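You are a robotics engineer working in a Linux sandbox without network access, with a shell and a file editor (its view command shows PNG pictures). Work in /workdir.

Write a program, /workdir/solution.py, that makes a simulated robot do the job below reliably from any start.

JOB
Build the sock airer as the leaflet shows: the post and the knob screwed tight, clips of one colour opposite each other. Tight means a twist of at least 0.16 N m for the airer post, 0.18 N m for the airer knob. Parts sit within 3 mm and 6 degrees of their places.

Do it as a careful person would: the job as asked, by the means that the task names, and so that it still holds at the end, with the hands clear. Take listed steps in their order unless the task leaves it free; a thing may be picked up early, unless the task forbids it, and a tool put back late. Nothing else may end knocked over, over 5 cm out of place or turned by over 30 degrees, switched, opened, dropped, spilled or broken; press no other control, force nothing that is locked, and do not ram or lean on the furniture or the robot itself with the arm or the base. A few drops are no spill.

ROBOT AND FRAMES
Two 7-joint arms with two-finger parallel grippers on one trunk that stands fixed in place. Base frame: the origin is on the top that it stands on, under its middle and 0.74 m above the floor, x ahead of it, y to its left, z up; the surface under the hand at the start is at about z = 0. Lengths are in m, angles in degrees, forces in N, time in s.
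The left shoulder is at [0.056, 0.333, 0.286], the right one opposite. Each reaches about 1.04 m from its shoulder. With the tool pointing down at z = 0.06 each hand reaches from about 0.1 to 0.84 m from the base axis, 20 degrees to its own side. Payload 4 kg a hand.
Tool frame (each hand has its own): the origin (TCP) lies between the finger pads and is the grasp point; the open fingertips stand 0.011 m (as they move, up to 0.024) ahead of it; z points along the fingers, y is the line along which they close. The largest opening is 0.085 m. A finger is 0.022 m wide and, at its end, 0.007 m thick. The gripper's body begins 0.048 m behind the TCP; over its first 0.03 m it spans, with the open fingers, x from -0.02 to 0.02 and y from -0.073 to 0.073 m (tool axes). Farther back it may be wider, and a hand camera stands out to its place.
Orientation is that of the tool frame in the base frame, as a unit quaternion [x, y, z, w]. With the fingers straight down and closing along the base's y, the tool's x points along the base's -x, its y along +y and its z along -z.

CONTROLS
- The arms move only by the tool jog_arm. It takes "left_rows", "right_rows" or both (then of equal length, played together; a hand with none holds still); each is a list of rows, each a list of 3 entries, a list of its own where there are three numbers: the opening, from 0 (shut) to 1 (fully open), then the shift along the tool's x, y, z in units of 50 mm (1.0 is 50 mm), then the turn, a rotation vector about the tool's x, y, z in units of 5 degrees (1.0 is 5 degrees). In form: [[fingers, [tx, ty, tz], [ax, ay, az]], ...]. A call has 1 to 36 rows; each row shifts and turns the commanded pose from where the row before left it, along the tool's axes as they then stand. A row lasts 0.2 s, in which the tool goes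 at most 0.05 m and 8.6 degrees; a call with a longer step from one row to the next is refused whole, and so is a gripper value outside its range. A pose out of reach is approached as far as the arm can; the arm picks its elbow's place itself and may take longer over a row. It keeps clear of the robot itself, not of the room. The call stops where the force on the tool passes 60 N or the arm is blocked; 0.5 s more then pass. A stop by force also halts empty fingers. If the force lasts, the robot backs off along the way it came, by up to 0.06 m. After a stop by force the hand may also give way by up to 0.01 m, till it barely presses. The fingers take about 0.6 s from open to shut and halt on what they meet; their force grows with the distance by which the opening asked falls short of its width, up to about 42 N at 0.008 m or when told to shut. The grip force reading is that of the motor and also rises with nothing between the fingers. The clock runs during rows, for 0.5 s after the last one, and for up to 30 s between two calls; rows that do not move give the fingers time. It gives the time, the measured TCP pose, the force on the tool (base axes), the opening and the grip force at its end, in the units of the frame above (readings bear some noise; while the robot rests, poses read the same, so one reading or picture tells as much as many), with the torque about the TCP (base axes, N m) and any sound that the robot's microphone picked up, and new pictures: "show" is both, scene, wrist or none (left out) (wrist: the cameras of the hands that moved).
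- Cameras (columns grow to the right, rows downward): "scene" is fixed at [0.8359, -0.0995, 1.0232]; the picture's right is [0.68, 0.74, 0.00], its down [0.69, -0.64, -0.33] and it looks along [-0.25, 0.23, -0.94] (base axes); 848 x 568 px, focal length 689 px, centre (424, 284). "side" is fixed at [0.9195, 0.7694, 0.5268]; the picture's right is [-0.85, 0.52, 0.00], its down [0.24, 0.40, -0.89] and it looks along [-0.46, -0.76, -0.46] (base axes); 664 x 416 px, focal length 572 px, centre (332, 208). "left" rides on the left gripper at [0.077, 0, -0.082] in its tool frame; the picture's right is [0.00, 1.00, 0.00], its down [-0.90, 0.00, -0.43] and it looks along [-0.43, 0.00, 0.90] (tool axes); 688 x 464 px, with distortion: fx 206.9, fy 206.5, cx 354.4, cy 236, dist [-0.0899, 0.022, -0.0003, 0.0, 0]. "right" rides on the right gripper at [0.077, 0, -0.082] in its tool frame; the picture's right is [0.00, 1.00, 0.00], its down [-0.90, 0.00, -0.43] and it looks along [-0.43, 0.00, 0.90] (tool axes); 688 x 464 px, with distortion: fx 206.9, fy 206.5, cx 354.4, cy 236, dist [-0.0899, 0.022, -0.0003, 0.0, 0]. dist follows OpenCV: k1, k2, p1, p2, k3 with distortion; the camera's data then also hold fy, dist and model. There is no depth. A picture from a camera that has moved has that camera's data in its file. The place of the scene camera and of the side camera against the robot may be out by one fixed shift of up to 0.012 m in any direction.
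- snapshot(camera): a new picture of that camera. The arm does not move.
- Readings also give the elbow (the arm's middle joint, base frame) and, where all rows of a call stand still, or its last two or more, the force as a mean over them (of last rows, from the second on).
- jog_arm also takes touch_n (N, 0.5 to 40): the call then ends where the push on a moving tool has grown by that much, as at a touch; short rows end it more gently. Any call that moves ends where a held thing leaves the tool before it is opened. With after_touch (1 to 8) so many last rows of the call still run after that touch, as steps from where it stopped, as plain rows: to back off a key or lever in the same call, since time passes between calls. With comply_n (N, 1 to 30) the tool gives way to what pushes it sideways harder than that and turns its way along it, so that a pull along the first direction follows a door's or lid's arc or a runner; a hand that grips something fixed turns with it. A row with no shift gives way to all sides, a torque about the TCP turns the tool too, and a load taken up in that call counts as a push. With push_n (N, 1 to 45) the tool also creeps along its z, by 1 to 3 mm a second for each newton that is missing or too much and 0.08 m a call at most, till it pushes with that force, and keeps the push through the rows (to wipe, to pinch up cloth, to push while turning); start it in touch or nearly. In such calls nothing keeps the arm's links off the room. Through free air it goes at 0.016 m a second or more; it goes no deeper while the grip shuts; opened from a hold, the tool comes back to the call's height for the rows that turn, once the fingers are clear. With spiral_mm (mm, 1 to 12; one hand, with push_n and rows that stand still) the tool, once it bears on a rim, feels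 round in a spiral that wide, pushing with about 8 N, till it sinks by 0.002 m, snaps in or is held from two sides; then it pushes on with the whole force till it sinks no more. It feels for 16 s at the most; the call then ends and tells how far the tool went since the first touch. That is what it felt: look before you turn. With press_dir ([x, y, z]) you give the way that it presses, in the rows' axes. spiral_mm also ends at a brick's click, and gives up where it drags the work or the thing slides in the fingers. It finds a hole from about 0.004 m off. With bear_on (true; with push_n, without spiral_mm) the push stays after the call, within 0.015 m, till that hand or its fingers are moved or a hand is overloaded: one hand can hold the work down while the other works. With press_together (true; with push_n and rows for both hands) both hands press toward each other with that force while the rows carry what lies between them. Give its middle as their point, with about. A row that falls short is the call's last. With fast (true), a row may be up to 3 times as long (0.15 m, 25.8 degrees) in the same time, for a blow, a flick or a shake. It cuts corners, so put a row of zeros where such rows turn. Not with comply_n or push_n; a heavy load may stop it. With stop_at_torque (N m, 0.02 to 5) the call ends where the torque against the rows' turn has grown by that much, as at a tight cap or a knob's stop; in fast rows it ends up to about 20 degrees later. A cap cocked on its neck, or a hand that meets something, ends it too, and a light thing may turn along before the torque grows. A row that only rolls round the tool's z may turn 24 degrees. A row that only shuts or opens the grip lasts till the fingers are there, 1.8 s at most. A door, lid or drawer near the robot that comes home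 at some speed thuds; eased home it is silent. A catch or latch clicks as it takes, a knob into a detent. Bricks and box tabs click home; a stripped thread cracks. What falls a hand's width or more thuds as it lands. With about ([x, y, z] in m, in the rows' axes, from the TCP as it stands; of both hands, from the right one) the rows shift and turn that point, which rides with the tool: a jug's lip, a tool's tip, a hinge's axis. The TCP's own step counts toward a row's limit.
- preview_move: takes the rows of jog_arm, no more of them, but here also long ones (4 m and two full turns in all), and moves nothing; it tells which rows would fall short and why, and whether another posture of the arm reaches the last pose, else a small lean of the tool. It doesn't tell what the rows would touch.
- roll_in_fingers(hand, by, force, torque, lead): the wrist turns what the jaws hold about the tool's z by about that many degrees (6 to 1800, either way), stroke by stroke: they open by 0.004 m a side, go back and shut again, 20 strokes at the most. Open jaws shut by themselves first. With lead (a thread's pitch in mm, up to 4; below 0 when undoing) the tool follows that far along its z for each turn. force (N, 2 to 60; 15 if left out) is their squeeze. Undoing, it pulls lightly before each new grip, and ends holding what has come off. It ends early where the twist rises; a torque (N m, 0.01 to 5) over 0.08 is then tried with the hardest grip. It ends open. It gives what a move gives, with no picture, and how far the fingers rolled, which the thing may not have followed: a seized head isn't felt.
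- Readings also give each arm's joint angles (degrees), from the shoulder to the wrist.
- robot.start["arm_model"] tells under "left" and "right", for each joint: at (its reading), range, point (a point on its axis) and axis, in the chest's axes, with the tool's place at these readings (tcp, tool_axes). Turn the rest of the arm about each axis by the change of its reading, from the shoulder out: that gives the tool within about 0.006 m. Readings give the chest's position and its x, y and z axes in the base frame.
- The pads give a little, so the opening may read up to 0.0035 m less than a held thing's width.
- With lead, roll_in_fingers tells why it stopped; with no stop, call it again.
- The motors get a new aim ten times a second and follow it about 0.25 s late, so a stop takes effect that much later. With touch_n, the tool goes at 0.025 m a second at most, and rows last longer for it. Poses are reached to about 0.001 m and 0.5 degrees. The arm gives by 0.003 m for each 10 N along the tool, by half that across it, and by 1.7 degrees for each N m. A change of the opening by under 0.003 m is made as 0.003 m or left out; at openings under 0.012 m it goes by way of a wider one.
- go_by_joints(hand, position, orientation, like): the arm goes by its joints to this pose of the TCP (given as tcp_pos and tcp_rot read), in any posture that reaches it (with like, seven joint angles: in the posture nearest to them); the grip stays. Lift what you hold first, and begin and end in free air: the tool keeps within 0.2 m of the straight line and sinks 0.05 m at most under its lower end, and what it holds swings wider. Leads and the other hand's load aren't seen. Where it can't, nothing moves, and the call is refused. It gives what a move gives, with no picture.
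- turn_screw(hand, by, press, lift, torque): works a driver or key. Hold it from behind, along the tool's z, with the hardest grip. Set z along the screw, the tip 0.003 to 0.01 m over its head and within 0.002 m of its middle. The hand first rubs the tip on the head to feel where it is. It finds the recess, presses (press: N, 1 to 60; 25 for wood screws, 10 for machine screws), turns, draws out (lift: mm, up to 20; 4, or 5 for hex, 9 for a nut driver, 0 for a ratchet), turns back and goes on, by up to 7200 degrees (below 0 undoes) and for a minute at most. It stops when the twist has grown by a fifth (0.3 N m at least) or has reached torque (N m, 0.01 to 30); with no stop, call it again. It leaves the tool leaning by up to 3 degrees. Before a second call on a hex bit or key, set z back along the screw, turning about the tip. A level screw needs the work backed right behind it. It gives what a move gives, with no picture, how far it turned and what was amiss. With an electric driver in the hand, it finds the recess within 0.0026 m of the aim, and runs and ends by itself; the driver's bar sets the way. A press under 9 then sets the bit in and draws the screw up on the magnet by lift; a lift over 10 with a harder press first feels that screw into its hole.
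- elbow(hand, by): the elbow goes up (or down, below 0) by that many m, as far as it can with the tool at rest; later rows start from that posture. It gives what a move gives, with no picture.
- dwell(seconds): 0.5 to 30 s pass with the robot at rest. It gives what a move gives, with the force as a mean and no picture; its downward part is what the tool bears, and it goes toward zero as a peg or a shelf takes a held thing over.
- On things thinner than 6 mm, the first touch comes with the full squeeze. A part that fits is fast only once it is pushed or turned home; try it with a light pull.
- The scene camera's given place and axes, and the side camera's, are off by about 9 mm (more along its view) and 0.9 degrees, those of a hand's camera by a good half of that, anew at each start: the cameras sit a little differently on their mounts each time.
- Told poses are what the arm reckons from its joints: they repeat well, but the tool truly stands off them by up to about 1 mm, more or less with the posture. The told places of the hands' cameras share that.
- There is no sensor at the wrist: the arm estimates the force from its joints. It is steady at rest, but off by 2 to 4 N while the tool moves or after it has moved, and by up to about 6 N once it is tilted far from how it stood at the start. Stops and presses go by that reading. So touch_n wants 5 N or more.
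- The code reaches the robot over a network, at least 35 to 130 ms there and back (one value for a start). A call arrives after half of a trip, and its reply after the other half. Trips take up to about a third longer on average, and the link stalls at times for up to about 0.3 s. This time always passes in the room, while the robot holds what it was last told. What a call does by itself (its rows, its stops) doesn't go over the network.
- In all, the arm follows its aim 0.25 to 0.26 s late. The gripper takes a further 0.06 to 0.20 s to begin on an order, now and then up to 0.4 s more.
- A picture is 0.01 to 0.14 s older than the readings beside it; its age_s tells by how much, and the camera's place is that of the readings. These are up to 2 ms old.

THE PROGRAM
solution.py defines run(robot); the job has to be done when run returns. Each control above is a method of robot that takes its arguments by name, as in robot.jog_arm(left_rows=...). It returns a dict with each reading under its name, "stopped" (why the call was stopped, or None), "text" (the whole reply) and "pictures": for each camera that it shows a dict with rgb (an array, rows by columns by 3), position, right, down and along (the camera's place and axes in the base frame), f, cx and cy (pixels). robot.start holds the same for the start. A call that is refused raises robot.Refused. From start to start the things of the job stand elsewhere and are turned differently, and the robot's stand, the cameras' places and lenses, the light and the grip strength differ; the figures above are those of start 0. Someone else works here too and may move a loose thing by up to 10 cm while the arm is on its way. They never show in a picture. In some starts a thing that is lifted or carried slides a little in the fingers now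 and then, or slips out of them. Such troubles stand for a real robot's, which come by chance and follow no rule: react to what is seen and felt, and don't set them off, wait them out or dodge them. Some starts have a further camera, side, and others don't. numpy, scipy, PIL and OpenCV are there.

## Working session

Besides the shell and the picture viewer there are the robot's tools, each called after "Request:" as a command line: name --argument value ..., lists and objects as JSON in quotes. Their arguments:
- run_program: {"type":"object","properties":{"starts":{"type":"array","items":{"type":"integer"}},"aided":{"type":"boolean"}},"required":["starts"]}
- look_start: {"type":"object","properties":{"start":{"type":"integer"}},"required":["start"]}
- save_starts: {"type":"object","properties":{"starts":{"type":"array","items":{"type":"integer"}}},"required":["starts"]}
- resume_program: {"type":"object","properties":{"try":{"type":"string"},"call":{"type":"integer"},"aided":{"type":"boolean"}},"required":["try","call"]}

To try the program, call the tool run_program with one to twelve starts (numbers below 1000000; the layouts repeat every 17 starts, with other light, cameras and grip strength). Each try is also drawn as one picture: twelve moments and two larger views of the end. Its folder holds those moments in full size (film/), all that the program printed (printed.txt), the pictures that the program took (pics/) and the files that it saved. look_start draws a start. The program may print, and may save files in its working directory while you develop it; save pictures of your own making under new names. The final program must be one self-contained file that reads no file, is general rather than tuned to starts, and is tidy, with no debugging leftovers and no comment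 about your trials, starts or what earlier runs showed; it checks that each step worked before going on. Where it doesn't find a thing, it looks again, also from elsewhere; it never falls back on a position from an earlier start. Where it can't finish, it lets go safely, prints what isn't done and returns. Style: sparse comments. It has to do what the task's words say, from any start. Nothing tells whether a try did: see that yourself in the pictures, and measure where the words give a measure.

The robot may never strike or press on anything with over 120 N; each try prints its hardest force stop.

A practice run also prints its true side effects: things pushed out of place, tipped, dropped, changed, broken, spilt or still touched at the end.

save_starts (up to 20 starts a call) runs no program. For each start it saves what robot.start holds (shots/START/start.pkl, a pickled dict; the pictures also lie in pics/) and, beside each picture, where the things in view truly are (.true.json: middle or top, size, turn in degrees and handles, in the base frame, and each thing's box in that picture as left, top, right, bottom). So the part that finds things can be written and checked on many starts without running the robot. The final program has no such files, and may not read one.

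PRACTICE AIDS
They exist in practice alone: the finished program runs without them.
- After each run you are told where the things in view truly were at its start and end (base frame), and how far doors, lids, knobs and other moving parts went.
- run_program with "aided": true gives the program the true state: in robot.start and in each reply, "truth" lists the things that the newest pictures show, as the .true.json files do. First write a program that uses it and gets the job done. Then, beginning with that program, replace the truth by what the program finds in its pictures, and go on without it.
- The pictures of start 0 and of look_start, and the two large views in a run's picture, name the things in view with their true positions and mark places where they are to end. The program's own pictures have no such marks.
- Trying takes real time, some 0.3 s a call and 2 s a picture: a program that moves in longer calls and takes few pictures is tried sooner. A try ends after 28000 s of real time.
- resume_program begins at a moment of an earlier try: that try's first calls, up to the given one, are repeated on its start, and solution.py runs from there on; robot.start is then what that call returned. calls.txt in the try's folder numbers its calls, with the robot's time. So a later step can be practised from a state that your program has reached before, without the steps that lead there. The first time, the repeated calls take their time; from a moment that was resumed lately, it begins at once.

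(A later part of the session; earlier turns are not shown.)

```bash
cd /workdir; cat src/a_core.py src/b_parts.py
```

```text
"""Builds the sock airer. Lengths are in mm, angles in degrees, poses are 4x4 matrices."""
import itertools
from functools import partial

import cv2
import numpy as np
from scipy.spatial.transform import Rotation

inv = np.linalg.inv
norm = np.linalg.norm


class Trouble(Exception):
    """A step did not work out."""


# ---------------------------------------------------------------- geometry

def frame(at, axes=np.eye(3)):
    pose = np.eye(4)
    pose[:3, :3], pose[:3, 3] = axes, at
    return pose


def shift(x=0.0, y=0.0, z=0.0):
    return frame((x, y, z))


def twist(six):
    return frame(six[:3], Rotation.from_rotvec(np.radians(six[3:])).as_matrix())


def untwist(pose):
    return np.r_[pose[:3, 3], np.degrees(Rotation.from_matrix(pose[:3, :3]).as_rotvec())]


def yaw(angle):
    return twist([0, 0, 0, 0, 0, angle])


def pitch(angle):
    return twist([0, 0, 0, 0, angle, 0])


def place(xy, z, heading=0.0):
    return frame((xy[0], xy[1], z)) @ yaw(heading)


def carry(pose, points):
    return np.asarray(points) @ pose[:3, :3].T + pose[:3, 3]


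def bearing(vector):
    return np.degrees(np.arctan2(vector[1], vector[0]))


def wrap(angle, period=360):
    return (angle + period / 2) % period - period / 2


def tilt(pose):
    return np.degrees(np.arccos(np.clip(pose[2, 2], -1, 1)))


def pointing(at, heading, lean=0.0):
    """Tool pose with the fingers down; the camera trails the heading and a lean raises it."""
    return frame(at) @ yaw(heading) @ pitch(180 + lean)


# ---------------------------------------------------------------- shapes

class Shape:
    """The edges and the bulk of a thing, in its own frame."""

    def __init__(self):
        self.fixed, self.lathes, self.boxes = [np.zeros((0, 6))], [], []

    def line(self, start, end, step=2.0):
        start, run = np.array(start, float), np.subtract(end, start)
        count = max(2, int(norm(run) / step))
        along = np.linspace(1.5, norm(run) - 1.5, count)[:, None] / norm(run)
        self.fixed.append(np.c_[start + along * run, np.tile(run / norm(run), (count, 1))])
        return self

    def loop(self, corners):
        for start, end in zip(corners, corners[1:] + corners[:1]):
            self.line(start, end)
        return self

    def square(self, x, y, z, half):
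        return self.loop([(x + a * half, y + b * half, z) for a, b in ((1, 1), (-1, 1), (-1, -1), (1, -1))])

    @staticmethod
    def circle(radius, z, x=0.0):
        turn = np.linspace(0, 2 * np.pi, int(np.clip(4 * radius, 20, 140)), endpoint=False)
        c, s = np.cos(turn), np.sin(turn)
        return np.c_[x + radius * c, radius * s, z + 0 * c, -s, c, 0 * c]

    def ring(self, radius, z, x=0.0):
        self.fixed.append(self.circle(radius, z, x))
        return self

    def join(self, other, pose):
        """Takes over the fixed edges of another shape."""
        for rows in other.fixed:
            self.fixed.append(np.c_[carry(pose, rows[:, :3]), rows[:, 3:] @ pose[:3, :3].T])
        return self

    def lathe(self, *profile, x=0.0):
        """A round body, given as (radius, z) from the bottom up; its outline counts as edges."""
        self.lathes.append((np.array(profile, float), x))
        return self

    def box(self, low, high):
        self.boxes.append((np.array(low, float), np.array(high, float)))
        return self

    def outline(self, eye):
        for profile, x in self.lathes:
            off = eye[:2] - (x, 0)
            closed = np.r_[[(0, profile[0, 1])], profile, [(0, profile[-1, 1])]]
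            steps = np.diff(closed, axis=0)
            for (radius, z), before, after in zip(profile, steps, steps[1:]):
                rim = self.circle(radius, z, x)
                outward = np.c_[rim[:, 4], -rim[:, 3]] @ off - radius
                facing = [dz * outward - dr * (eye[2] - z) > 0 for dr, dz in (before, after)]
                yield rim[facing[0] != facing[1]]
                if after[1] > 3.5:
                    slope = after[0] / after[1]
                    rise = np.arange(1.5, after[1] - 1, 2.0)
                    r = radius + slope * rise
                    cosine = (r + slope * (eye[2] - z - rise)) / max(norm(off), 1e-6)
                    r, rise, cosine = (v[np.abs(cosine) < 0.98] for v in (r, rise, cosine))
                    for side in (-1, 1):
                        turn = np.arctan2(off[1], off[0]) + side * np.arccos(cosine)
                        c, s = np.cos(turn), np.sin(turn)
                        yield np.c_[x + r * c, r * s, z + rise, slope * c, slope * s, 1 + 0 * c]

    def edges(self, eye):
        """Points and directions of the edges, as far as the eye's place decides on them."""
        rows = np.concatenate(self.fixed + list(self.outline(eye)))
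        return rows[:, :3], rows[:, 3:]

    def contains(self, points, skin=0.25):
        inside = np.zeros(points.shape[:-1], bool)
        for low, high in self.boxes:
            inside |= ((points > low + skin) & (points < high - skin)).all(-1)
        for profile, x in self.lathes:
            limit = np.minimum(*(np.interp(points[..., 2] + dz, profile[:, 1], profile[:, 0], 0, 0)
                                 for dz in (-skin, skin)))
            inside |= np.hypot(points[..., 0] - x, points[..., 1]) < limit - skin
        return inside


def finger_reach(gap):
    """How far the fingertips stand ahead of the TCP."""
    return np.sqrt(57.15 ** 2 - (gap / 2 - 5.6) ** 2) - 32.8


def gripper_shape(gap):
    shape, tip, half = Shape(), finger_reach(gap), gap / 2
    for low, high in ((half - 0.5, half + 9), (-half - 9, -half + 0.5)):
        shape.box((-12, low, -60), (12, high, tip + 0.5))
    for low, high in ((half + 6, half + 17), (-half - 17, -half - 6)):
        shape.box((-10, low, -60), (10, high, tip - 15))
    for low, high in ((half + 1, half + 40), (-half - 40, -half - 1)):
        shape.box((-20, low, -60), (20, high, tip - 42))
    return shape.box((-22, -75, -130), (22, 75, -47))


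# ---------------------------------------------------------------- seeing

TABLE_COLOUR = np.array([100, 120, 108], np.float32)
COLOURS = {  # hue, saturation and value, once the table is balanced to TABLE_COLOUR
    'teal': ((168, 0.33, 25), (196, 1, 999)),
    'yellow': ((46, 0.42, 80), (68, 1, 999)),
    'wood': ((28, 0.30, 70), (46, 0.70, 999)),
    'orange': ((12, 0.42, 70), (44, 1, 999)),
    'blue': ((203, 0.38, 80), (232, 1, 999)),
    'white': ((0, 0, 158), (360, 0.2, 999)),
    'grey': ((172, 0.06, 35), (250, 0.45, 150)),
}
AREA = np.array([(300, -640), (720, 640)])
CELL = 1.5


def camera_pose(picture):
    axes = np.array([picture['right'], picture['down'], picture['along']]).T
    return frame(1000 * np.array(picture['position']), Rotation.from_matrix(axes).as_matrix())


class View:
    """One picture of a hand camera."""

    def __init__(self, picture, bracket, gap, mount):
        self.told = camera_pose(picture)
        self.pose = self.told @ twist(mount)
        self.tool = self.told @ inv(bracket)
        self.screens = [(gripper_shape(gap), self.tool)]
        self.focal = np.array([picture['f'], picture.get('fy', picture['f'])])
        self.centre = np.array([picture['cx'], picture['cy']])
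        self.lens = np.array(picture.get('dist', np.zeros(5)), float)
        self.rgb = picture['rgb'].astype(np.float32)
        top = self.plan(0)[30:220:2, ::2].reshape(-1, 3)
        green = top[(top[:, 1] > top[:, 0]) & (top[:, 1] > 1.01 * top[:, 2]) & (top[:, 1] > 45)]
        if len(green) > 200:
            self.rgb *= TABLE_COLOUR / np.median(green, axis=0)
        smooth = cv2.GaussianBlur(self.rgb, (0, 0), 0.6)
        self.dv, self.du = np.gradient(smooth, axis=(0, 1))
        uu, vv, uv = ((a * b).mean(2) for a, b in ((self.du, self.du), (self.dv, self.dv), (self.du, self.dv)))
        size = np.sqrt(uu + vv) + 1e-3
        self.grain = cv2.GaussianBlur(np.dstack([uu - vv, 2 * uv]) / (size * (size + 7))[..., None], (0, 0), 0.7)

    def pixels(self, points):
        seen = (np.asarray(points) - self.pose[:3, 3]) @ self.pose[:3, :3]
        flat = np.clip(seen[..., :2] / np.maximum(seen[..., 2:], 1.0), -9, 9)
        x, y = flat[..., 0], flat[..., 1]
        k1, k2, p1, p2, k3 = self.lens
        r = x * x + y * y
        gain = 1 + r * (k1 + r * (k2 + r * k3))
        bent = [x * gain + 2 * p1 * x * y + p2 * (r + 2 * x * x), y * gain + p1 * (r + 2 * y * y) + 2 * p2 * x * y]
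        return np.stack(bent, -1) * self.focal + self.centre

    def sample(self, image, pixels):
        pixels = np.clip(pixels, -9, 9999).astype(np.float32)
        return cv2.remap(image, pixels[..., 0], pixels[..., 1], cv2.INTER_CUBIC)

    def plan(self, z):
        """The work area at height z, as seen from above."""
        x, y = np.meshgrid(*(np.arange(low, high, CELL) for low, high in AREA.T), indexing='ij')
        return self.sample(self.rgb, self.pixels(np.dstack([x, y, z + 0 * x])))

    @staticmethod
    def coloured(rgb, colour):
        low, high = COLOURS[colour]
        return cv2.inRange(cv2.cvtColor(np.maximum(rgb, 0), cv2.COLOR_RGB2HSV), low, high)

    def blobs(self, colour, z, least, most):
        """Outlines of the patches of this colour and size (mm2) at height z, largest first."""
        mask = self.coloured(cv2.GaussianBlur(self.plan(z), (0, 0), 0.8), colour)
        mask = cv2.morphologyEx(mask, cv2.MORPH_OPEN, np.ones((2, 2), np.uint8))
        found = cv2.findContours(mask, cv2.RETR_EXTERNAL, cv2.CHAIN_APPROX_NONE)[0]
        found = [c for c in found if least < cv2.contourArea(c) * CELL ** 2 < most]
        found = [AREA[0] + CELL * c[:, 0, ::-1] for c in sorted(found, key=cv2.contourArea, reverse=True)]
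        return [outline for outline in found if norm(outline.mean(0) - self.pose[:2, 3]) < 1.1 * (self.pose[2, 3] - z)]

    def visible(self, points, things):
        eye = self.pose[:3, 3]
        ray = eye - points
        length = norm(ray, axis=1)[:, None]
        way = np.minimum(np.r_[0.7, 1.4, 2.2, 3:20:1.3, 20:300:3.0] / length, 1)
        path = points[:, None] + way[..., None] * ray[:, None]
        pixels = self.pixels(points)
        clear = ((pixels > 6) & (pixels < np.array(self.rgb.shape[1::-1]) - 7)).all(1)
        for shape, pose in self.screens + things:
            clear &= ~shape.contains(carry(inv(pose), path)).any(1)
        return clear

    def edges(self, shape, pose, among):
        """The visible edge points of a shape and their normals in the picture."""
        points, along = shape.edges(carry(inv(pose), self.pose[:3, 3]))
        points, along = carry(pose, points), along @ pose[:3, :3].T
        keep = self.visible(points, [(shape, pose), *among])
        points, along = points[keep], along[keep]
        normal = (self.pixels(points + 0.1 * along) - self.pixels(points))[:, ::-1] * (1, -1)
        return points, normal / (norm(normal, axis=1)[:, None] + 1e-9)

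    def trace(self, points, normal, reach):
        """Where the picture's edges lie near these points, their weight, and their bright side."""
        offsets = np.arange(-reach - 1.5, reach + 1.6, 0.25)
        base = self.pixels(points)
        slope = 0
        for aside in (-0.8, 0, 0.8):
            line = (base + aside * normal[:, ::-1] * (1, -1))[:, None] + offsets[:, None] * normal[:, None]
            slope += (self.sample(self.du, line) * normal[:, :1, None]
                      + self.sample(self.dv, line) * normal[:, 1:, None]) / 3
        size = np.sqrt((slope ** 2).mean(2))
        peaks = (size >= np.roll(size, 1, 1)) & (size >= np.roll(size, -1, 1)) & (np.abs(offsets) <= reach)
        merit = size * peaks * np.exp(-(offsets / reach) ** 2)
        best, rows = merit.argmax(1), np.arange(len(points))
        height = size[rows, best] * (merit.max(1) > 0)
        crest = np.maximum(size - 0.7 * height[:, None], 0) * (np.abs(offsets - offsets[best, None]) < 1.3) + 1e-9
        found = base + ((crest @ offsets) / crest.sum(1))[:, None] * normal
        return found, np.where(height > 2, height / (height + 6), 0), np.sign(slope[rows, best].sum(1))


def oblong(outline):
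    """Middle, heading of the long side, length and width of the box round an outline."""
    middle, sides, angle = cv2.minAreaRect(outline.astype(np.float32))
    return np.array(middle), angle + 90 * (sides[0] < sides[1]), max(sides), min(sides)


def search(shape, pose, views, span, about, among=()):
    """The pose within +-span, along and round the axes of about, whose edges the views show best."""
    seen = []
    for view in views:
        points, normal = view.edges(shape, pose, among)
        every = 1 + len(points) // 130
        points, (u, v) = points[::every], normal[::every].T
        if len(points):
            seen.append((view, carry(inv(about), points), np.c_[u * u - v * v, 2 * u * v]))
    if not seen or not np.any(span):
        return pose
    sweep = np.zeros(6)
    for (view, local, _), axis in itertools.product(seen, np.flatnonzero(span)):
        moved = view.pixels(carry(about @ twist(np.eye(6)[axis]), local)) - view.pixels(carry(about, local))
        sweep[axis] = max(sweep[axis], np.median(norm(moved, axis=1)) * span[axis])
    stride = 1.4
    while np.prod(2 * np.ceil(sweep / stride) + 1) > 20000:
        stride *= 1.1
    counts = np.ceil(sweep / stride).astype(int)
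    grid = np.array(list(itertools.product(*(np.linspace(-s, s, 2 * n + 1) for s, n in zip(span, counts)))))
    turns = Rotation.from_rotvec(np.radians(grid[:, 3:])).as_matrix()
    score = -0.02 * ((grid / np.maximum(span, 1e-9)) ** 2).sum(1)
    for view, local, weights in seen:
        for start in range(0, len(grid), 2000):
            part = slice(start, start + 2000)
            moved = local @ turns[part].transpose(0, 2, 1) + grid[part, None, :3]
            grain = view.sample(view.grain, view.pixels(carry(about, moved)))
            score[part] += (grain * weights).sum((1, 2)) / sum(len(s[1]) for s in seen)
    return about @ twist(grid[score.argmax()]) @ inv(about) @ pose


def fit(shape, pose, views, sigma, span=np.zeros(6), about=None, among=(), mount=None):
    """Fits a shape's edges to the views; gives its pose and the share of the edges that are there.

    sigma is how far the pose may be off along and round the axes of about (the shape's own if left out).
    With mount, the camera's error on its mount is fitted as well, in place.
    """
    about = pose if about is None else about
    sigma, origin = np.array(sigma, float), inv(about) @ pose
    free = np.flatnonzero(sigma)
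    six = untwist(inv(about) @ search(shape, pose, views, np.array(span, float), about, among) @ inv(origin))
    state = np.r_[six[free], 0, [] if mount is None else mount]
    spread = np.r_[sigma[free], 0.3, [] if mount is None else [6, 6, 6, 1, 1, 1]]

    def unpack(state):
        six[free] = state[:len(free)]
        if mount is not None:
            mount[:] = state[-6:]
            for view in views:
                view.pose = view.told @ twist(mount)
        return about @ twist(six) @ origin

    def misses(state):
        pose = unpack(state)
        return np.concatenate([((view.pixels(carry(pose, local)) - found) * normal).sum(1) - state[len(free)] * side
                               for view, local, normal, found, side in traced])

    for reach in (3.5, 2.5, 1.5, 1.25):
        pose, traced, weights = unpack(state), [], []
        for view in views:
            points, normal = view.edges(shape, pose, among)
            if len(points):
                found, weight, side = view.trace(points, normal, reach)
                traced.append((view, carry(inv(pose), points), normal, found, side))
                weights.append(weight)
        if sum(map(len, weights)) < 12:
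            return pose, 0.0
        weights, miss = np.concatenate(weights), misses(state)
        slopes = np.array([(misses(state + 0.01 * unit) - miss) / 0.01 for unit in np.eye(len(state))])
        step = np.zeros(len(state))
        for _ in range(8):
            trust = 500 * len(traced) / len(miss) * weights ** 2 / (1 + (4 * (miss + step @ slopes) / reach) ** 2) ** 1.5
            step = -np.linalg.solve((slopes * trust) @ slopes.T + np.diag(spread ** -2),
                                    slopes @ (trust * miss) + state / spread ** 2)
        state = state + step
    return unpack(state), float(np.mean((weights > 0) & (np.abs(misses(state)) < 0.7)))


# ---------------------------------------------------------------- the parts, z up from their bottom

FLOOR, RACK = 4, 74
BOSS, STUD_TOP, COLLAR, HUB_TOP, ARM_TOP, DISC_TOP, POST_TOP, KNOB_TOP = 28, 42, 118, 138, 148, 158, 172, 197
SOCKET, EYE = 18, 85

FOOT_PROFILE = [(62, 0), (64, 2), (64, 11.5), (61, 14.5), (14, 16.5), (14, BOSS)]
POST_PROFILE = [(10.5, 0), (11, 0.5), (11, 68.2), (14.8, 68.2), (14.8, 88.5), (13.5, 90), (6, 90), (6, 126.7),
                (4.7, 128), (3.7, 128), (3.7, 144)]
CAP_PROFILE = [(12.7, 66), (13, 68.7), (13, 74.5), (11, 78)]

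FOOT = Shape().lathe(*FOOT_PROFILE, (4.7, BOSS), (4.7, STUD_TOP)).ring(14, BOSS)
POST = Shape().lathe(*POST_PROFILE).ring(11, 18)
HUB = Shape().box((-28, -28, 0), (28, 28, 20)).square(0, 0, 20, 28).square(0, 0, 20, 6.3)
ARM = Shape().box((-6, -6.5, 18), (74, 6.5, 28)).box((-5, -5, 0), (5, 5, 18)).lathe((14, 18), (14, 28), x=EYE)
ARM.ring(9.5, 28, EYE).line((-6, -6.5, 28), (-6, 6.5, 28))
DISC = Shape().lathe((26.8, 0), (26.8, 8.8), (26, 10)).ring(6.25, 10)
KNOB = Shape().lathe((14.5, 0), (15.1, 2.5), (14.9, 19), (13.1, 21)).ring(13.1, 21)
CAP = Shape().lathe(*CAP_PROFILE)
CLIP = Shape().lathe(*CAP_PROFILE).ring(11, 78).box((-2.5, -5, 0), (2.5, 5, 50))
CROSS = Shape().lathe((26.8, ARM_TOP), (26.8, DISC_TOP - 1.2), (26, DISC_TOP))
for side in (-1, 1):
    HUB.square(SOCKET * side, 0, 20, 5.3).square(0, SOCKET * side, 20, 5.3)
    ARM.line((-6, 6.5 * side, 28), (72, 6.5 * side, 28))
    CLIP.line((2.5 * side, -5, 0), (2.5 * side, 5, 0), 1.0)
    CLIP.line((2.5 * side, -5, 0), (6.2 * side, -5, 45), 4.0).line((2.5 * side, 5, 0), (6.2 * side, 5, 45), 4.0)
ARM_SEATS = [yaw(90 * number) @ shift(SOCKET, 0, ARM_TOP - 28) for number in range(4)]
for arm_seat in ARM_SEATS:
    CROSS.join(ARM, arm_seat)
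```

```bash
cd /workdir; cat src/c_hand.py
```

```text
# ---------------------------------------------------------------- moving

CLEAR = 235  # TCP height at which empty fingers pass over everything
FULL_GAP = 85
WRIST, REACH = 310, 708  # from the TCP back to the wrist; from the shoulder to the wrist


def heading_of(tool):
    return bearing(tool[:2, 1]) - 90


def raised(pose, height):
    return shift(z=max(0, height - pose[2, 3])) @ pose


def ahead(tool, distance):
    """The tool pose moved level along its heading."""
    return frame(carry(yaw(heading_of(tool)), (distance, 0, 0))) @ tool


class Hand:
    def __init__(self, robot, side):
        self.robot, self.side = robot, side
        self.mount, self.skew, self.opening = np.zeros(6), np.eye(4), 1.0
        self.load, self.held, self.width, self.source = None, np.eye(4), 0.0, None
        self.read(robot.start)
        self.bracket = inv(self.pose) @ camera_pose(robot.start['pictures'][side])
        model = robot.start['arm_model'][side]
        self.shoulder = 1000 * np.add(model['point'][1], robot.start['chest position'])
        self.roll_sign = -np.sign(np.dot(model['axis'][6], model['tool_axes'][2]))
        self.first_joints = self.joints

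    def read(self, reply):
        def get(name):
            return np.array(reply[f'{self.side}_{name}'], float)

        self.aim = self.pose = frame(1000 * get('tcp_pos'), Rotation.from_quat(get('tcp_rot')).as_matrix()) @ self.skew
        self.gap, self.joints = 1000 * get('width'), get('joint angles')
        self.force, self.torque, self.stopped = get('force'), get('torque'), reply['stopped']

    def call(self, control, **arguments):
        try:
            self.read(getattr(self.robot, control)(**arguments))
        except self.robot.Refused as refusal:
            raise Trouble(f'{control} was refused: {refusal}') from refusal

    def rest(self):
        self.call('dwell', seconds=0.6)

    def play(self, poses, **options):
        """Goes through the poses, one a row. True if nothing stopped the hand."""
        for start in range(0, len(poses), 36):
            rows, aim = [], self.aim
            for pose in poses[start:start + 36]:
                step = untwist(self.skew @ inv(aim) @ pose @ inv(self.skew))
                rows.append([self.opening, (step[:3] / 50).tolist(), (step[3:] / 5).tolist()])
                aim = pose
            self.call('jog_arm', **{f'{self.side}_rows': rows}, **options)
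            if self.load and self.gap < self.width - 5:
                raise Trouble(f'the part has left the {self.side} hand')
            if self.stopped:
                return False
            if self.is_at(aim, 3):
                self.aim = aim
        return True

    def outward(self, point):
        return bearing(np.subtract(point[:2], self.shoulder[:2]))

    def wrist_roll(self, tool):
        """About where the last joint stands at this pose."""
        return wrap(180 + self.roll_sign * (heading_of(tool) - self.outward(tool[:3, 3])))

    def overreach(self, tool):
        wrist = carry(tool, (0, 0, -WRIST)) - self.shoulder
        return max(0, norm(wrist[:2]) - np.sqrt(max(0, REACH ** 2 - wrist[2] ** 2)))

    def within_reach(self, tool):
        return frame(carry(yaw(self.outward(tool[:3, 3])), (-self.overreach(tool), 0, 0))) @ tool

    def path(self, goal, stride):
        start = self.aim
        turn = wrap(heading_of(goal) - heading_of(start))
        roll = self.joints[6] + wrap(self.wrist_roll(goal) - self.wrist_roll(start))
        if abs(roll) > 185 and abs(turn) > 12:
            turn -= 360 * self.roll_sign * np.sign(roll)
        rest = untwist(inv(yaw(turn) @ start) @ goal)[3:]
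        run = goal[:3, 3] - start[:3, 3]
        count = int(max(1, np.ceil(norm(run) / stride), np.ceil((abs(turn) + norm(rest)) / 8.3)))
        return [frame(start[:3, 3] + part * run, (yaw(part * turn) @ start @ twist([0, 0, 0, *part * rest]))[:3, :3])
                for part in np.arange(1, count + 1) / count]

    def is_at(self, goal, slack):
        off = untwist(inv(goal) @ self.pose)
        return norm(off[:3]) < slack and norm(off[3:]) < 0.6 * slack

    def glide(self, goal, stride, slack):
        if not self.play([self.within_reach(pose) for pose in self.path(goal, stride) + [goal]]):
            raise Trouble(f'the {self.side} hand was stopped: {self.stopped}')
        return self.is_at(self.within_reach(goal), slack)

    def move(self, goal, stride=38):
        """A straight move through free air."""
        for _ in range(3):
            if self.glide(goal, stride, 2.8):
                return
            self.aim = self.pose
        raise Trouble(f'the {self.side} hand does not get where it should')

    def rise(self, height, stride=38):
        if self.pose[2, 3] < height - 2:
            self.move(raised(self.aim, height), stride)

    def travel(self, goal, height=CLEAR):
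        """Up to a safe height, across, and down to the goal."""
        self.rise(height)
        above = raised(goal, max(height, self.aim[2, 3]))
        if not self.glide(above, 38, 12) or abs(self.joints[6]) > 171 or (self.joints[5] < 0 and tilt(above) > 170):
            self.untangle(self.within_reach(raised(above, height + 50)))
        if not self.is_at(goal, 2.5):
            self.move(goal)

    def untangle(self, goal):
        self.glide(raised(self.pose, goal[2, 3]), 38, 12)
        like = self.first_joints.copy()
        like[6] = wrap(self.wrist_roll(goal) - like[4])
        self.call('go_by_joints', hand=self.side, position=(goal[:3, 3] / 1000).tolist(),
                  orientation=Rotation.from_matrix(goal[:3, :3]).as_quat().tolist(), like=like.tolist())

    def feel(self, goal, stride, push=6):
        """Moves gently toward the goal. True if it got there without touching anything."""
        return self.play(self.path(goal, stride), touch_n=push)

    def set_gap(self, gap):
        self.opening = float(np.clip(gap / FULL_GAP, 0, 1))
        self.play([self.aim] * 2)

    def let_go(self, slack):
        self.load = None
        self.set_gap(self.gap + slack)
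        self.aim = self.pose
        self.move(shift(z=25) @ self.aim, 10)

    def snap(self):
        """Takes a picture; from then on the tool's pose is reckoned from the camera's."""
        self.rest()
        view = View(self.robot.snapshot(camera=self.side)['pictures'][self.side], self.bracket, self.gap, self.mount)
        self.skew = self.skew @ inv(self.pose) @ view.tool
        self.aim = self.pose = view.tool
        return view

    def easy_heading(self, point, headings=range(0, 360, 15)):
        """Of these headings, the nearest one that leaves the wrist room to turn."""
        def effort(heading):
            roll = self.wrist_roll(pointing((*point[:2], 0), heading))
            return abs(roll - self.wrist_roll(self.pose)) + 9 * max(0, abs(roll) - 105)

        return min(headings, key=effort)

    def look(self, point, distance, heading=None, height=CLEAR, lead=0.12):
        """A picture from this far above a point; lead is the slope of the line of sight."""
        heading = self.easy_heading(point) if heading is None else heading
        self.travel(pointing(point, heading) @ shift(-77 + lead * distance, 0, 82 - distance), height)
        return self.snap()

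    def park(self):
        spot = (450, np.sign(self.shoulder[1]) * 490, 280)
        if norm(self.pose[:3, 3] - spot) > 10:
            self.travel(pointing(spot, self.easy_heading(spot)), 280)
```

```bash
cd /workdir; cat src/d_find.py
```

```text
# ---------------------------------------------------------------- finding

SLIDING = (6, 6, 0.5, 0, 0, 0)
TURNING = (6, 6, 0.5, 0, 0, 6)


def best(found, least):
    """The poses among (pose, support) that are supported well enough, the best first."""
    return [pose for pose, support in sorted(found, key=lambda item: -item[1]) if support > least]


def lying(pose):
    return tilt(pose) > 45


def trays(view):
    return [cv2.boxPoints(cv2.minAreaRect(blob.astype(np.float32))) for blob in view.blobs('grey', 15, 25000, 90000)]


def floor_at(view, xy):
    return FLOOR * any(cv2.pointPolygonTest(tray, tuple(map(float, xy[:2])), False) > 0 for tray in trays(view))


def spot_upright(view, shape, colour, level, areas, z=None, among=(), turn=0):
    """Upright parts at height z or on the floor, whose colour shows best so far above their bottom."""
    found = []
    for blob in view.blobs(colour, level + (FLOOR if z is None else z), *areas)[:6]:
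        middle = oblong(blob)[0]
        guess = place(middle, floor_at(view, middle) if z is None else z)
        found.append(fit(shape, guess, [view], (9, 9, 1, 0, 0, turn), (14, 14, 0, 0, 0, turn), among=among))
    return best(found, 0.5)


def spot_foot(view):
    return spot_upright(view, FOOT, 'white', 12, (6000, 17000), 0)


def spot_hub(view):
    return spot_upright(view, HUB, 'teal', 20, (1300, 7000), turn=45)


def spot_disc(view):
    return spot_upright(view, DISC, 'yellow', 10, (1200, 3800))


def refit_post(view, pose, span=5):
    if not lying(pose):
        return fit(POST, pose, [view], (9, 9, 2, 0, 0, 0), (2 * span, 2 * span, 0, 0, 0, 0))
    about = place(carry(pose, (0, 0, 60)), pose[2, 3], bearing(pose[:2, 2]))
    return fit(POST, pose, [view], (9, 9, 0.5, 0, 1, 9), (1.5 * span, span, 0, 0, 0, 1.5 * span), about)


def spot_post(view):
    guesses = []
    for blob in view.blobs('wood', 19, 500, 3500)[:3]:
        middle, heading = oblong(blob)[:2]
        guesses += [place(middle, floor_at(view, middle) + 13.3, heading + flip) @ pitch(87) @ shift(z=-43)
                    for flip in (0, 180)]
    guesses += [place(oblong(blob)[0], FLOOR) for blob in view.blobs('wood', FLOOR + 43, 80, 2500)[:3]]
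    return best([refit_post(view, guess, 7) for guess in guesses], 0.5)


def refit_knob(view, pose, span=4):
    if not lying(pose):
        return fit(KNOB, pose, [view], SLIDING, (span, span, 0, 0, 0, 0))
    about = frame(carry(pose, (0, 0, 10)))
    return fit(KNOB, pose, [view], (6, 6, 0.5, 0, 0, 20), (span, span, 0, 0, 0, 25), about)


def spot_knob(view):
    guesses = []
    for blob in view.blobs('teal', 22, 250, 1800)[:3]:
        middle = oblong(blob)[0]
        floor = floor_at(view, middle)
        guesses += [place(middle, floor)]
        guesses += [place(middle, floor + 15, heading) @ pitch(90) @ shift(z=-10) for heading in range(0, 360, 45)]
    return best([refit_knob(view, guess, 6) for guess in guesses], 0.4)


def loop_heading(view, axis):
    """The heading of the bare wire loop on the knob, seen from straight above."""
    turn, radius = np.meshgrid(np.radians(np.arange(0, 360, 6)), np.arange(3, 9.5))
    points = np.dstack([axis[0] + radius * np.cos(turn), axis[1] + radius * np.sin(turn), KNOB_TOP - 3 + 0 * turn])
    saturation = cv2.cvtColor(np.maximum(view.sample(view.rgb, view.pixels(points)), 0), cv2.COLOR_RGB2HSV)[..., 1]
    return np.angle(-(saturation * np.exp(2j * turn)).sum(), deg=True) / 2


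def spot_arms(view, among):
    found = []
    for blob in view.blobs('white', RACK + 10, 700, 3200)[:8]:
        middle, heading, length, _ = oblong(blob)
        if 85 < length < 130:
            guesses = [place(middle, RACK - 18, heading + flip) @ shift(-46.5) for flip in (0, 180)]
            found.append(max((fit(ARM, guess, [view], TURNING, (9, 6, 0, 0, 0, 9), guess @ shift(46.5), among)
                              for guess in guesses), key=lambda item: item[1]))
    return best(found, 0.55)


def obstacles(view, own):
    """Points on the trays' rims and on the outlines of the parts other than the one at own."""
    points = [np.zeros((1, 2))]
    for corners in trays(view):
        corners += 3 * (corners.mean(0) - corners) / norm(corners[0] - corners.mean(0))
        points += [np.linspace(a, b, 100) for a, b in zip(corners, np.roll(corners, 1, 0))]
    for colour in ('teal', 'yellow', 'wood'):
        points += [blob for blob in view.blobs(colour, 18, 200, 7000)
                   if cv2.pointPolygonTest(blob.astype(np.float32), tuple(map(float, own[:2])), True) < -3]
    return np.concatenate(points)


def room(tool, gap, points):
    """How far the fingers stay from the nearest of these points."""
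    tips = place(carry(tool, (0, 0, finger_reach(gap) - 6)), 0, heading_of(tool))
    x, y = np.abs(carry(inv(tips), np.c_[points, 0 * points[:, 0]])[:, :2]).T
    return np.maximum(x - 13, np.abs(y - gap / 2 - 2) - 6).min()
```

```bash
cd /workdir; cat src/e_job.py
```

```text
# ---------------------------------------------------------------- the job

POST_TRAY, MIDDLE, ARM_TRAY = (510, -280), (490, 0), (510, 300)


def pinch(point, heading, width, lean=0.0):
    """The tool pose whose fingertips, shut to this width, end at the point."""
    return pointing(point, heading, lean) @ shift(z=-finger_reach(width))


class Job:
    def __init__(self, robot):
        self.left, self.right = Hand(robot, 'left'), Hand(robot, 'right')
        self.axis, self.heading = np.array(MIDDLE, float), 0.0
        self.built = [(FOOT, np.eye(4))]
        self.mark, self.top = (FOOT, 0), RACK + 15

    # ------------------------------------------------------------ looking

    def base(self):
        return place(self.axis, 0, self.heading)

    def standing(self, *left_out):
        """What is built so far, where it now stands."""
        return [(shape, self.base() @ seat) for shape, seat in self.built if shape not in left_out]

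    def find(self, hand, name, spot, near, z=0):
        """Looks for a thing from one place after another; gives the view and the poses found."""
        for aside in ((0, 0), (-50, 90), (-50, -90), (60, 0)):
            view = hand.look((*np.add(near[:2], aside), z), 317 - z)
            poses = spot(view)
            if poses:
                return view, poses
        raise Trouble(f'{name} is nowhere to be seen')

    def locate(self, views, spans=(8, 120), turn=8):
        """Finds the airer again by the part that shows its place best."""
        shape, z = self.mark
        turn *= shape in (HUB, CROSS)
        for span in spans:
            among = self.standing(shape, *(ARM, DISC) * (shape is CROSS)) if span < 20 else []
            pose, support = fit(shape, self.base() @ shift(z=z), views, (span + 3, span + 3, 0.7, 0, 0, turn),
                                (span, span, 0, 0, 0, turn * (span < 20)), among=among)
            if support > 0.5:
                self.axis, self.heading = pose[:2, 3], bearing(pose[:2, 0])
                return self.locate(views, (4,), turn) if span > 20 else None
        raise Trouble('the airer is not where it was')

    def look_at_airer(self, hand, heading=None, turn=8):
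        view = hand.look((*self.axis, 0), 325, heading, lead=0)
        self.locate([view], turn=turn)
        return view

    def sits(self, view, shape, seat, slack=4.0):
        wanted = self.base() @ seat
        pose, support = fit(shape, wanted, [view], (1, 1, 3, 1.5, 1.5, 5), (2, 2, 0, 0, 0, 4), among=self.standing(shape))
        return support > 0.45 and abs(pose[2, 3] - wanted[2, 3]) < slack and tilt(pose) < 6

    def calibrate(self, hand, hub, lowest):
        """Finds how the hand's camera sits on its mount, from several views of the hub."""
        hand.mount[:] = 0
        views, seen, among = [], [], self.standing(HUB, FOOT)
        first = hand.easy_heading(hub[:3, 3], hand.outward(hub[:3, 3]) + np.array([-90, 90]))
        inward = carry(yaw(hand.outward(hub[:3, 3])), (-70, 0, 0))
        for turn, higher, aside in ((0, 110, 0), (0, 0, 0), (180, 0, 0), (180, 110, 0), (180, 55, 1)):
            hand.travel(pointing((*hub[:2, 3], lowest + higher) + aside * inward, first + turn), lowest)
            views.append(hand.snap())
            pose, support = fit(HUB, hub, views[-1:], (15, 15, 9, 0, 0, 5), (18, 18, 9, 0, 0, 0), among=among)
            if support < 0.5:
                raise Trouble('the hub is not where it was')
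            seen.append(pose[:3, 3] - hub[:3, 3])
        system = np.concatenate([np.c_[np.eye(3)[:, :2], -view.told[:3, :3]] for view in views])
        solution = np.linalg.lstsq(system, np.concatenate(seen), rcond=None)[0]
        hand.mount[:3] = solution[2:]
        if fit(HUB, shift(*solution[:2]) @ hub, views, (5, 5, 0.3, 0, 0, 5), among=among, mount=hand.mount)[1] < 0.72:
            raise Trouble('the views of the hub do not agree')

    def prepare_right(self):
        self.left.park()
        self.axis = self.find(self.right, 'the foot', spot_foot, self.axis)[1][0][:2, 3]
        view, (hub, *_) = self.find(self.right, 'the hub', spot_hub, POST_TRAY)
        posts = spot_post(view)
        self.calibrate(self.right, place(hub[:2, 3], floor_at(view, hub[:2, 3]), bearing(hub[:2, 0])),
                       100 if posts and lying(posts[0]) else 185)

    def prepare_left(self):
        self.right.park()
        self.look_at_airer(self.left)
        self.calibrate(self.left, self.base() @ shift(z=COLLAR), 200)

    # ------------------------------------------------------------ taking

    def grasp(self, hand, tool, width, slack, height):
        """Closes the fingers at this pose. False if something was in their way."""
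        hand.set_gap(width + slack)
        hand.travel(shift(z=28) @ tool, height)
        if not hand.feel(tool, 3, 7) and hand.pose[2, 3] > tool[2, 3] + 2:
            hand.rise(height)
            return False
        hand.set_gap(0)
        if not width - 4.5 < hand.gap < width + 2:
            raise Trouble('the fingers did not close on the part')
        return True

    def take(self, hand, shape, pose, grips, height, points=None):
        """Takes a part by the first of the grips (tool, width, slack) that has room."""
        if points is not None:
            grips = sorted(grips, key=lambda grip: -min(1.5, room(grip[0], grip[1] + grip[2], points)))
        for tool, width, slack in grips[:3]:
            if self.grasp(hand, tool, width, slack, height):
                hand.load, hand.held, hand.width, hand.source = shape, inv(hand.pose) @ pose, hand.gap, hand.pose
                return hand.move(shift(z=25) @ hand.aim, 8)
        raise Trouble('the fingers find no room beside the part')

    def take_round(self, hand, shape, pose, depth, width, points):
        headings = [hand.easy_heading(pose[:3, 3], heading_of(hand.pose) + np.array([k, k + 180]))
                    for k in (0, 30, -30, 60, -60, 90)]
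        grips = [(pinch(carry(pose, (0, 0, depth)), heading, width), width, 10) for heading in headings]
        self.take(hand, shape, pose, grips, 80, points)

    def take_post(self, hand):
        self.look_at_airer(hand)
        view, (pose, *_) = self.find(hand, 'the post', spot_post, POST_TRAY)
        if not lying(pose):
            heading = hand.easy_heading(pose[:3, 3])
            pose = self.confirmed(refit_post(hand.look(carry(pose, (0, 0, 90)), 200, heading, lead=0.3), pose))
            return self.take(hand, POST, pose, [(pointing(carry(pose, (0, 0, 99)), heading), 30, 16)], 190)
        points, floor = obstacles(view, carry(pose, (0, 0, 43))), floor_at(view, carry(pose, (0, 0, 60)))
        pose = self.confirmed(refit_post(hand.look(carry(pose, (0, 0, 65)), 170), pose))
        grips = [(ahead(pinch((*carry(pose, (0, 0, along))[:2], floor + 6.5), bearing(-pose[:2, 2]), width, -25), 4),
                  width, 7) for along, width in ((79, 30), (46, 22), (38, 22), (30, 22))]
        self.take(hand, POST, pose, grips, 110, points)
        hand.rise(200)

    def take_hub(self, hand):
        view, (pose, *_) = self.find(hand, 'the hub', spot_hub, POST_TRAY)
        points = obstacles(view, pose[:3, 3])
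        headings = [hand.easy_heading(pose[:3, 3], bearing(pose[:2, 0]) + np.array([k, k + 180])) for k in (0, 90)]
        view = hand.look(carry(pose, (0, 0, 20)), 150, headings[0])
        pose = self.confirmed(fit(HUB, pose, [view], TURNING, (5, 5, 0, 0, 0, 5)))
        headings = [heading + wrap(bearing(pose[:2, 0]) - heading, 90) for heading in headings]
        self.take(hand, HUB, pose, [(pinch(carry(pose, (0, 0, 3)), heading, 56), 56, 9) for heading in headings], 80, points)

    def take_arm(self, hand):
        poses = self.find(hand, 'an arm', lambda view: spot_arms(view, self.standing()), ARM_TRAY, RACK)[1]
        pose = min(poses, key=lambda pose: pose[0, 3])
        view = hand.look(carry(pose, (60, 0, 28)), 150, bearing(-pose[:2, 0]))
        pose = self.confirmed(fit(ARM, pose, [view], TURNING, (4, 4, 0, 0, 0, 0)))
        self.take(hand, ARM, pose, [(pinch(carry(pose, (5, 0, 19)), bearing(-pose[:2, 0]), 13), 13, 12)], 130)

    def take_disc(self, hand):
        view, (pose, *_) = self.find(hand, 'the lock disc', spot_disc, POST_TRAY)
        points = obstacles(view, pose[:3, 3])
        pose = self.confirmed(fit(DISC, pose, [hand.look(carry(pose, (0, 0, 10)), 150)], SLIDING, (5, 5, 0, 0, 0, 0)))
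        self.take_round(hand, DISC, pose, 1.3, 54, points)

    def take_knob(self, hand):
        view, (pose, *_) = self.find(hand, 'the knob', spot_knob, POST_TRAY)
        points, floor = obstacles(view, carry(pose, (0, 0, 10))), floor_at(view, carry(pose, (0, 0, 10)))
        poses = spot_knob(hand.look(carry(pose, (0, 0, 15)), 140))
        if not poses:
            raise Trouble('the knob is not where it was')
        pose = poses[0]
        if not lying(pose):
            return self.take_round(hand, KNOB, pose, 3, 30, points)
        tool = pinch((*carry(pose, (0, 0, 12))[:2], floor + 8), bearing(-pose[:2, 2]), 30, -35)
        self.take(hand, KNOB, pose, [(ahead(tool, 4), 30, 12)], 100)

    def take_clip(self, hand, colour, lean):
        def spot(view):
            return spot_upright(view, CAP, colour, 78, (300, 1100), RACK - 66, self.standing())

        pose = self.find(hand, f'a {colour} clip', spot, ARM_TRAY, RACK)[1][0]
        heading = hand.easy_heading(pose[:3, 3], (-90, 90))
        pose = self.confirmed(fit(CAP, pose, [hand.look(carry(pose, (0, 0, 78)), 140, heading)], SLIDING, (4, 4, 0, 0, 0, 0)))
        pose = place(pose[:2, 3], pose[2, 3], heading)
        tips = carry(pose, (0, 0, 67 + 11 * np.sin(np.radians(lean))))
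        self.take(hand, CLIP, pose, [(ahead(pinch(tips, heading, 26, lean), -lean / 5), 26, 10)], 130)
        hand.move(shift(z=55) @ hand.aim, 12)

    @staticmethod
    def confirmed(found):
        if found[1] < 0.5:
            raise Trouble('a part is not where it was')
        return found[0]

    # ------------------------------------------------------------ setting

    def view_load(self, hand):
        """Takes a picture and finds the held part in it, also after it has slid between the pads."""
        view = hand.snap()
        pose, pads, among = view.tool @ hand.held, view.tool @ shift(z=15), self.standing()
        found = fit(hand.load, pose, [view], (0.7, 0.7, 0.7, 0.7, 0.7, 0.7), about=pads, among=among)
        for turn, enough in ((0, 0.85), (20, 0.55), (-20, 0.55)):
            if found[1] < enough:
                guess = pads @ pitch(turn) @ inv(pads) @ pose
                slid = fit(hand.load, guess, [view], (5, 0.7, 5, 0.7, 5, 0.7), (10, 0, 12, 0, 10, 0), pads, among)
                found = slid if slid[1] > found[1] + 0.06 else found
        if found[1] < 0.35:
            raise Trouble('the part is not in the fingers as it should be')
        hand.held = inv(view.tool) @ found[0]
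        view.screens.append((hand.load, found[0]))
        return view

    def set_in(self, hand, seat, entry, headings, press):
        """Lowers the held part onto its seat, which it begins to enter so far above it."""
        def tool_at(height):
            pivot = frame((self.base() @ seat)[:3, 3])
            tool = shift(z=height) @ self.base() @ seat @ inv(hand.held)
            return tool if heading is None else pivot @ yaw(heading - heading_of(tool)) @ inv(pivot) @ tool

        def seated():
            self.view_load(hand)
            note('depth', hand.pose[2, 3] - tool_at(0)[2, 3], hand.pose[:2, 3] - tool_at(0)[:2, 3], tilt(hand.pose @ hand.held))
            return hand.pose[2, 3] - tool_at(0)[2, 3] < 3

        lean = 180 - tilt(inv(hand.held))
        heading = None if headings is None else hand.easy_heading(self.axis, headings)
        if heading is not None and lean > 42:
            heading = 100 * np.sign(hand.shoulder[1])
        over = max(entry, self.top - seat[2, 3]) + 18
        hand.travel(ahead(tool_at(over), 77 if lean < 42 else 150), tool_at(over)[2, 3])
        first = self.view_load(hand)
        self.locate([first])
        hand.move(tool_at(over), 25)
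        if over > entry + 30:
            hand.move(tool_at(entry + 18), 12)
        for _ in range(3):
            if not hand.feel(tool_at(entry + 5), 1.2):
                hand.move(shift(z=6) @ hand.aim, 3)
            view = self.view_load(hand)
            self.locate([view], (4,))
            self.locate([first, view], (2,), 2)
            off = untwist(inv(tool_at(entry + 5) @ hand.held) @ hand.pose @ hand.held)
            note('off', off)
            if norm(off[:2]) < 1.2 and norm(off[3:]) < 1.5:
                break
        hand.feel(tool_at(entry + 3), 0.25)
        if hand.feel(tool_at(entry - 4), 0.4):
            hand.feel(tool_at(-press), 1.2)
        if seated():
            return
        if press > 0:
            hand.play([hand.aim] * 5, push_n=8, spiral_mm=2.5, press_dir=(-hand.pose[2, :3]).tolist())
            note('spiral', hand.stopped)
        if not seated():
            hand.move(shift(z=tool_at(entry + 5)[2, 3] - hand.pose[2, 3]) @ hand.aim, 5)
            raise Trouble('the part does not go in')

    def mount(self, hand, take, shape, seat, entry, headings=None, press=5):
        """Fetches a part, sets it on the airer and makes sure that it sits there."""
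        if hand.load or hand.source is None or not self.sits(self.look_at_airer(hand), shape, seat):
            if not hand.load:
                take(hand)
            self.set_in(hand, seat, entry, headings, press)
            seat = place(seat[:2, 3], seat[2, 3], bearing((hand.pose @ hand.held)[:2, 0]) - self.heading)
            hand.let_go(8 if shape is ARM else 14)
            hand.move(shift(z=35) @ hand.aim)
            if not self.sits(hand.snap(), shape, seat):
                raise Trouble('the part does not sit in its place')
        hand.source = None
        self.built.append((shape, seat))

    # ------------------------------------------------------------ screwing

    def run_down(self, hand, tool):
        """Rolls the part down its thread till it bears."""
        if not self.grasp(hand, tool, 30, 14, CLEAR):
            raise Trouble('the fingers cannot get round the part')
        for _ in range(3):
            hand.call('roll_in_fingers', hand=hand.side, by=1440, force=20, torque=0.12, lead=1.5)
            if hand.stopped:
                break
        hand.set_gap(44)

    def tighten(self, hand, **options):
        """Turns what the fingers hold up to a firm twist; gives the twist that leaves the wrist as they open."""
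        start = heading_of(hand.pose)
        hand.play([hand.aim @ yaw(angle) for angle in np.arange(1, 31) * 1.5], stop_at_torque=0.55, **options)
        loaded = hand.torque[2]
        hand.set_gap(hand.gap + 14)
        note('twist', wrap(start - heading_of(hand.pose)), loaded, hand.torque[2])
        return loaded - hand.torque[2]

    def settle(self, hand, shape, z):
        """Notes that the last part is screwed down to this height, and checks it."""
        hand.aim = hand.pose
        hand.move(shift(z=25) @ hand.aim, 10)
        hand.move(shift(z=35) @ hand.aim)
        self.built[-1] = (shape, shift(z=z))
        if not self.sits(hand.snap(), shape, shift(z=z), 3):
            raise Trouble('the part is not screwed down')

    # ------------------------------------------------------------ the steps

    def set_post(self):
        self.mount(self.right, self.take_post, POST, shift(z=BOSS + 5), STUD_TOP - BOSS - 5, range(0, 360, 15))
        self.top = POST_TOP + 5

    def screw_post(self):
        hand, heading = self.right, self.right.outward(self.axis) + 180
        self.look_at_airer(hand, heading)
        self.run_down(hand, pointing((*self.axis, COLLAR + 14), heading))
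        hand.move(pointing(hand.aim[:3, 3], heading))
        hand.feel(pointing((*hand.aim[:2, 3], POST_TOP - 48 - 12), heading), 1.0, 14)
        hand.set_gap(0)
        self.tighten(hand)
        self.settle(hand, POST, BOSS)

    def set_hub(self):
        self.heading = self.left.outward(self.axis) + 45
        self.mount(self.right, self.take_hub, HUB, shift(z=COLLAR), POST_TOP - COLLAR, self.heading + np.arange(0, 360, 90))
        self.built[-1], self.mark = (HUB, shift(z=COLLAR)), (HUB, COLLAR)

    def set_arm(self, number):
        self.mount(self.left, self.take_arm, ARM, ARM_SEATS[number], 18)

    def set_disc(self):
        self.left.park()
        self.mount(self.right, self.take_disc, DISC, shift(z=ARM_TOP + 0.7), POST_TOP - ARM_TOP,
                   self.heading + np.arange(45, 360, 90))
        self.mark = (DISC, ARM_TOP + 0.7)

    def set_knob(self):
        self.mount(self.right, self.take_knob, KNOB, shift(z=DISC_TOP + 3), POST_TOP - DISC_TOP - 3, range(0, 360, 15))
        self.top = KNOB_TOP + 3

    def screw_knob(self):
        hand, heading = self.right, self.right.outward(self.axis) + 180
        self.look_at_airer(hand, heading)
        self.run_down(hand, pinch((*self.axis, DISC_TOP + 6), heading, 30))
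        for _ in range(3):
            wire = loop_heading(self.look_at_airer(hand, heading), self.axis)
            tool = pinch((*self.axis, DISC_TOP + 23.5), heading + 22 + wrap(wire - heading - 22, 180), 4)
            if self.grasp(hand, tool, 4.5, 20, CLEAR) and self.tighten(hand) > 0.25:
                self.mark = (CROSS, 0)
                return self.settle(hand, KNOB, DISC_TOP)
        raise Trouble('the knob does not get tight')

    def find_eyes(self):
        self.right.park()
        self.look_at_airer(self.left, turn=45)

    def set_clip(self, number, colour):
        hand, seat = self.left, ARM_SEATS[number] @ shift(EYE, 0, 28 - 66)
        cap = carry(self.base() @ seat, (0, 0, 67 + 76))
        facing = hand.outward(cap) + 180
        lean = next((lean for lean in (0, 10, 20) if not hand.overreach(pinch(cap, facing, 26, lean))), 30)
        self.mount(hand, lambda hand: self.take_clip(hand, colour, lean), CLIP, seat, 66,
                   facing + np.array([0] if lean else [-60, 0, 60]), -1)

    def finish(self):
        view = self.look_at_airer(self.left)
        self.left.park()

    def steps(self):
        left, right = self.left, self.right
        return [('finding the parts', right, self.prepare_right),
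                ('setting the post on the foot', right, self.set_post),
                ('screwing the post tight', right, self.screw_post),
                ('setting the hub', right, self.set_hub),
                ('finding the hub again', left, self.prepare_left),
                *((f'setting arm {n + 1}', left, partial(self.set_arm, n)) for n in range(4)),
                ('setting the lock disc', right, self.set_disc),
                ('setting the knob', right, self.set_knob),
                ('screwing the knob tight', right, self.screw_knob),
                ('finding the eyes', left, self.find_eyes),
                *((f'hanging clip {n + 1}', left, partial(self.set_clip, n, colour))
                  for n, colour in enumerate(('blue', 'orange') * 2)),
                ('the last check', left, self.finish)]

    def recover(self, hand):
        """Gets the hand clear after a mishap, with its part if it still has it."""
        hand.rest()
        if hand.gap < hand.width - 5:
            hand.load = None
        if not hand.load:
            hand.set_gap(hand.gap + 12 * (hand.opening == 0))
        hand.move(shift(z=25) @ hand.aim, 10)
        hand.rise(CLEAR)

    def persist(self, hand, step):
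        for tries_left in range(5, -1, -1):
            try:
                return step()
            except Trouble as trouble:
                note('TROUBLE', trouble)
                if not tries_left:
                    raise
            self.recover(hand)
```

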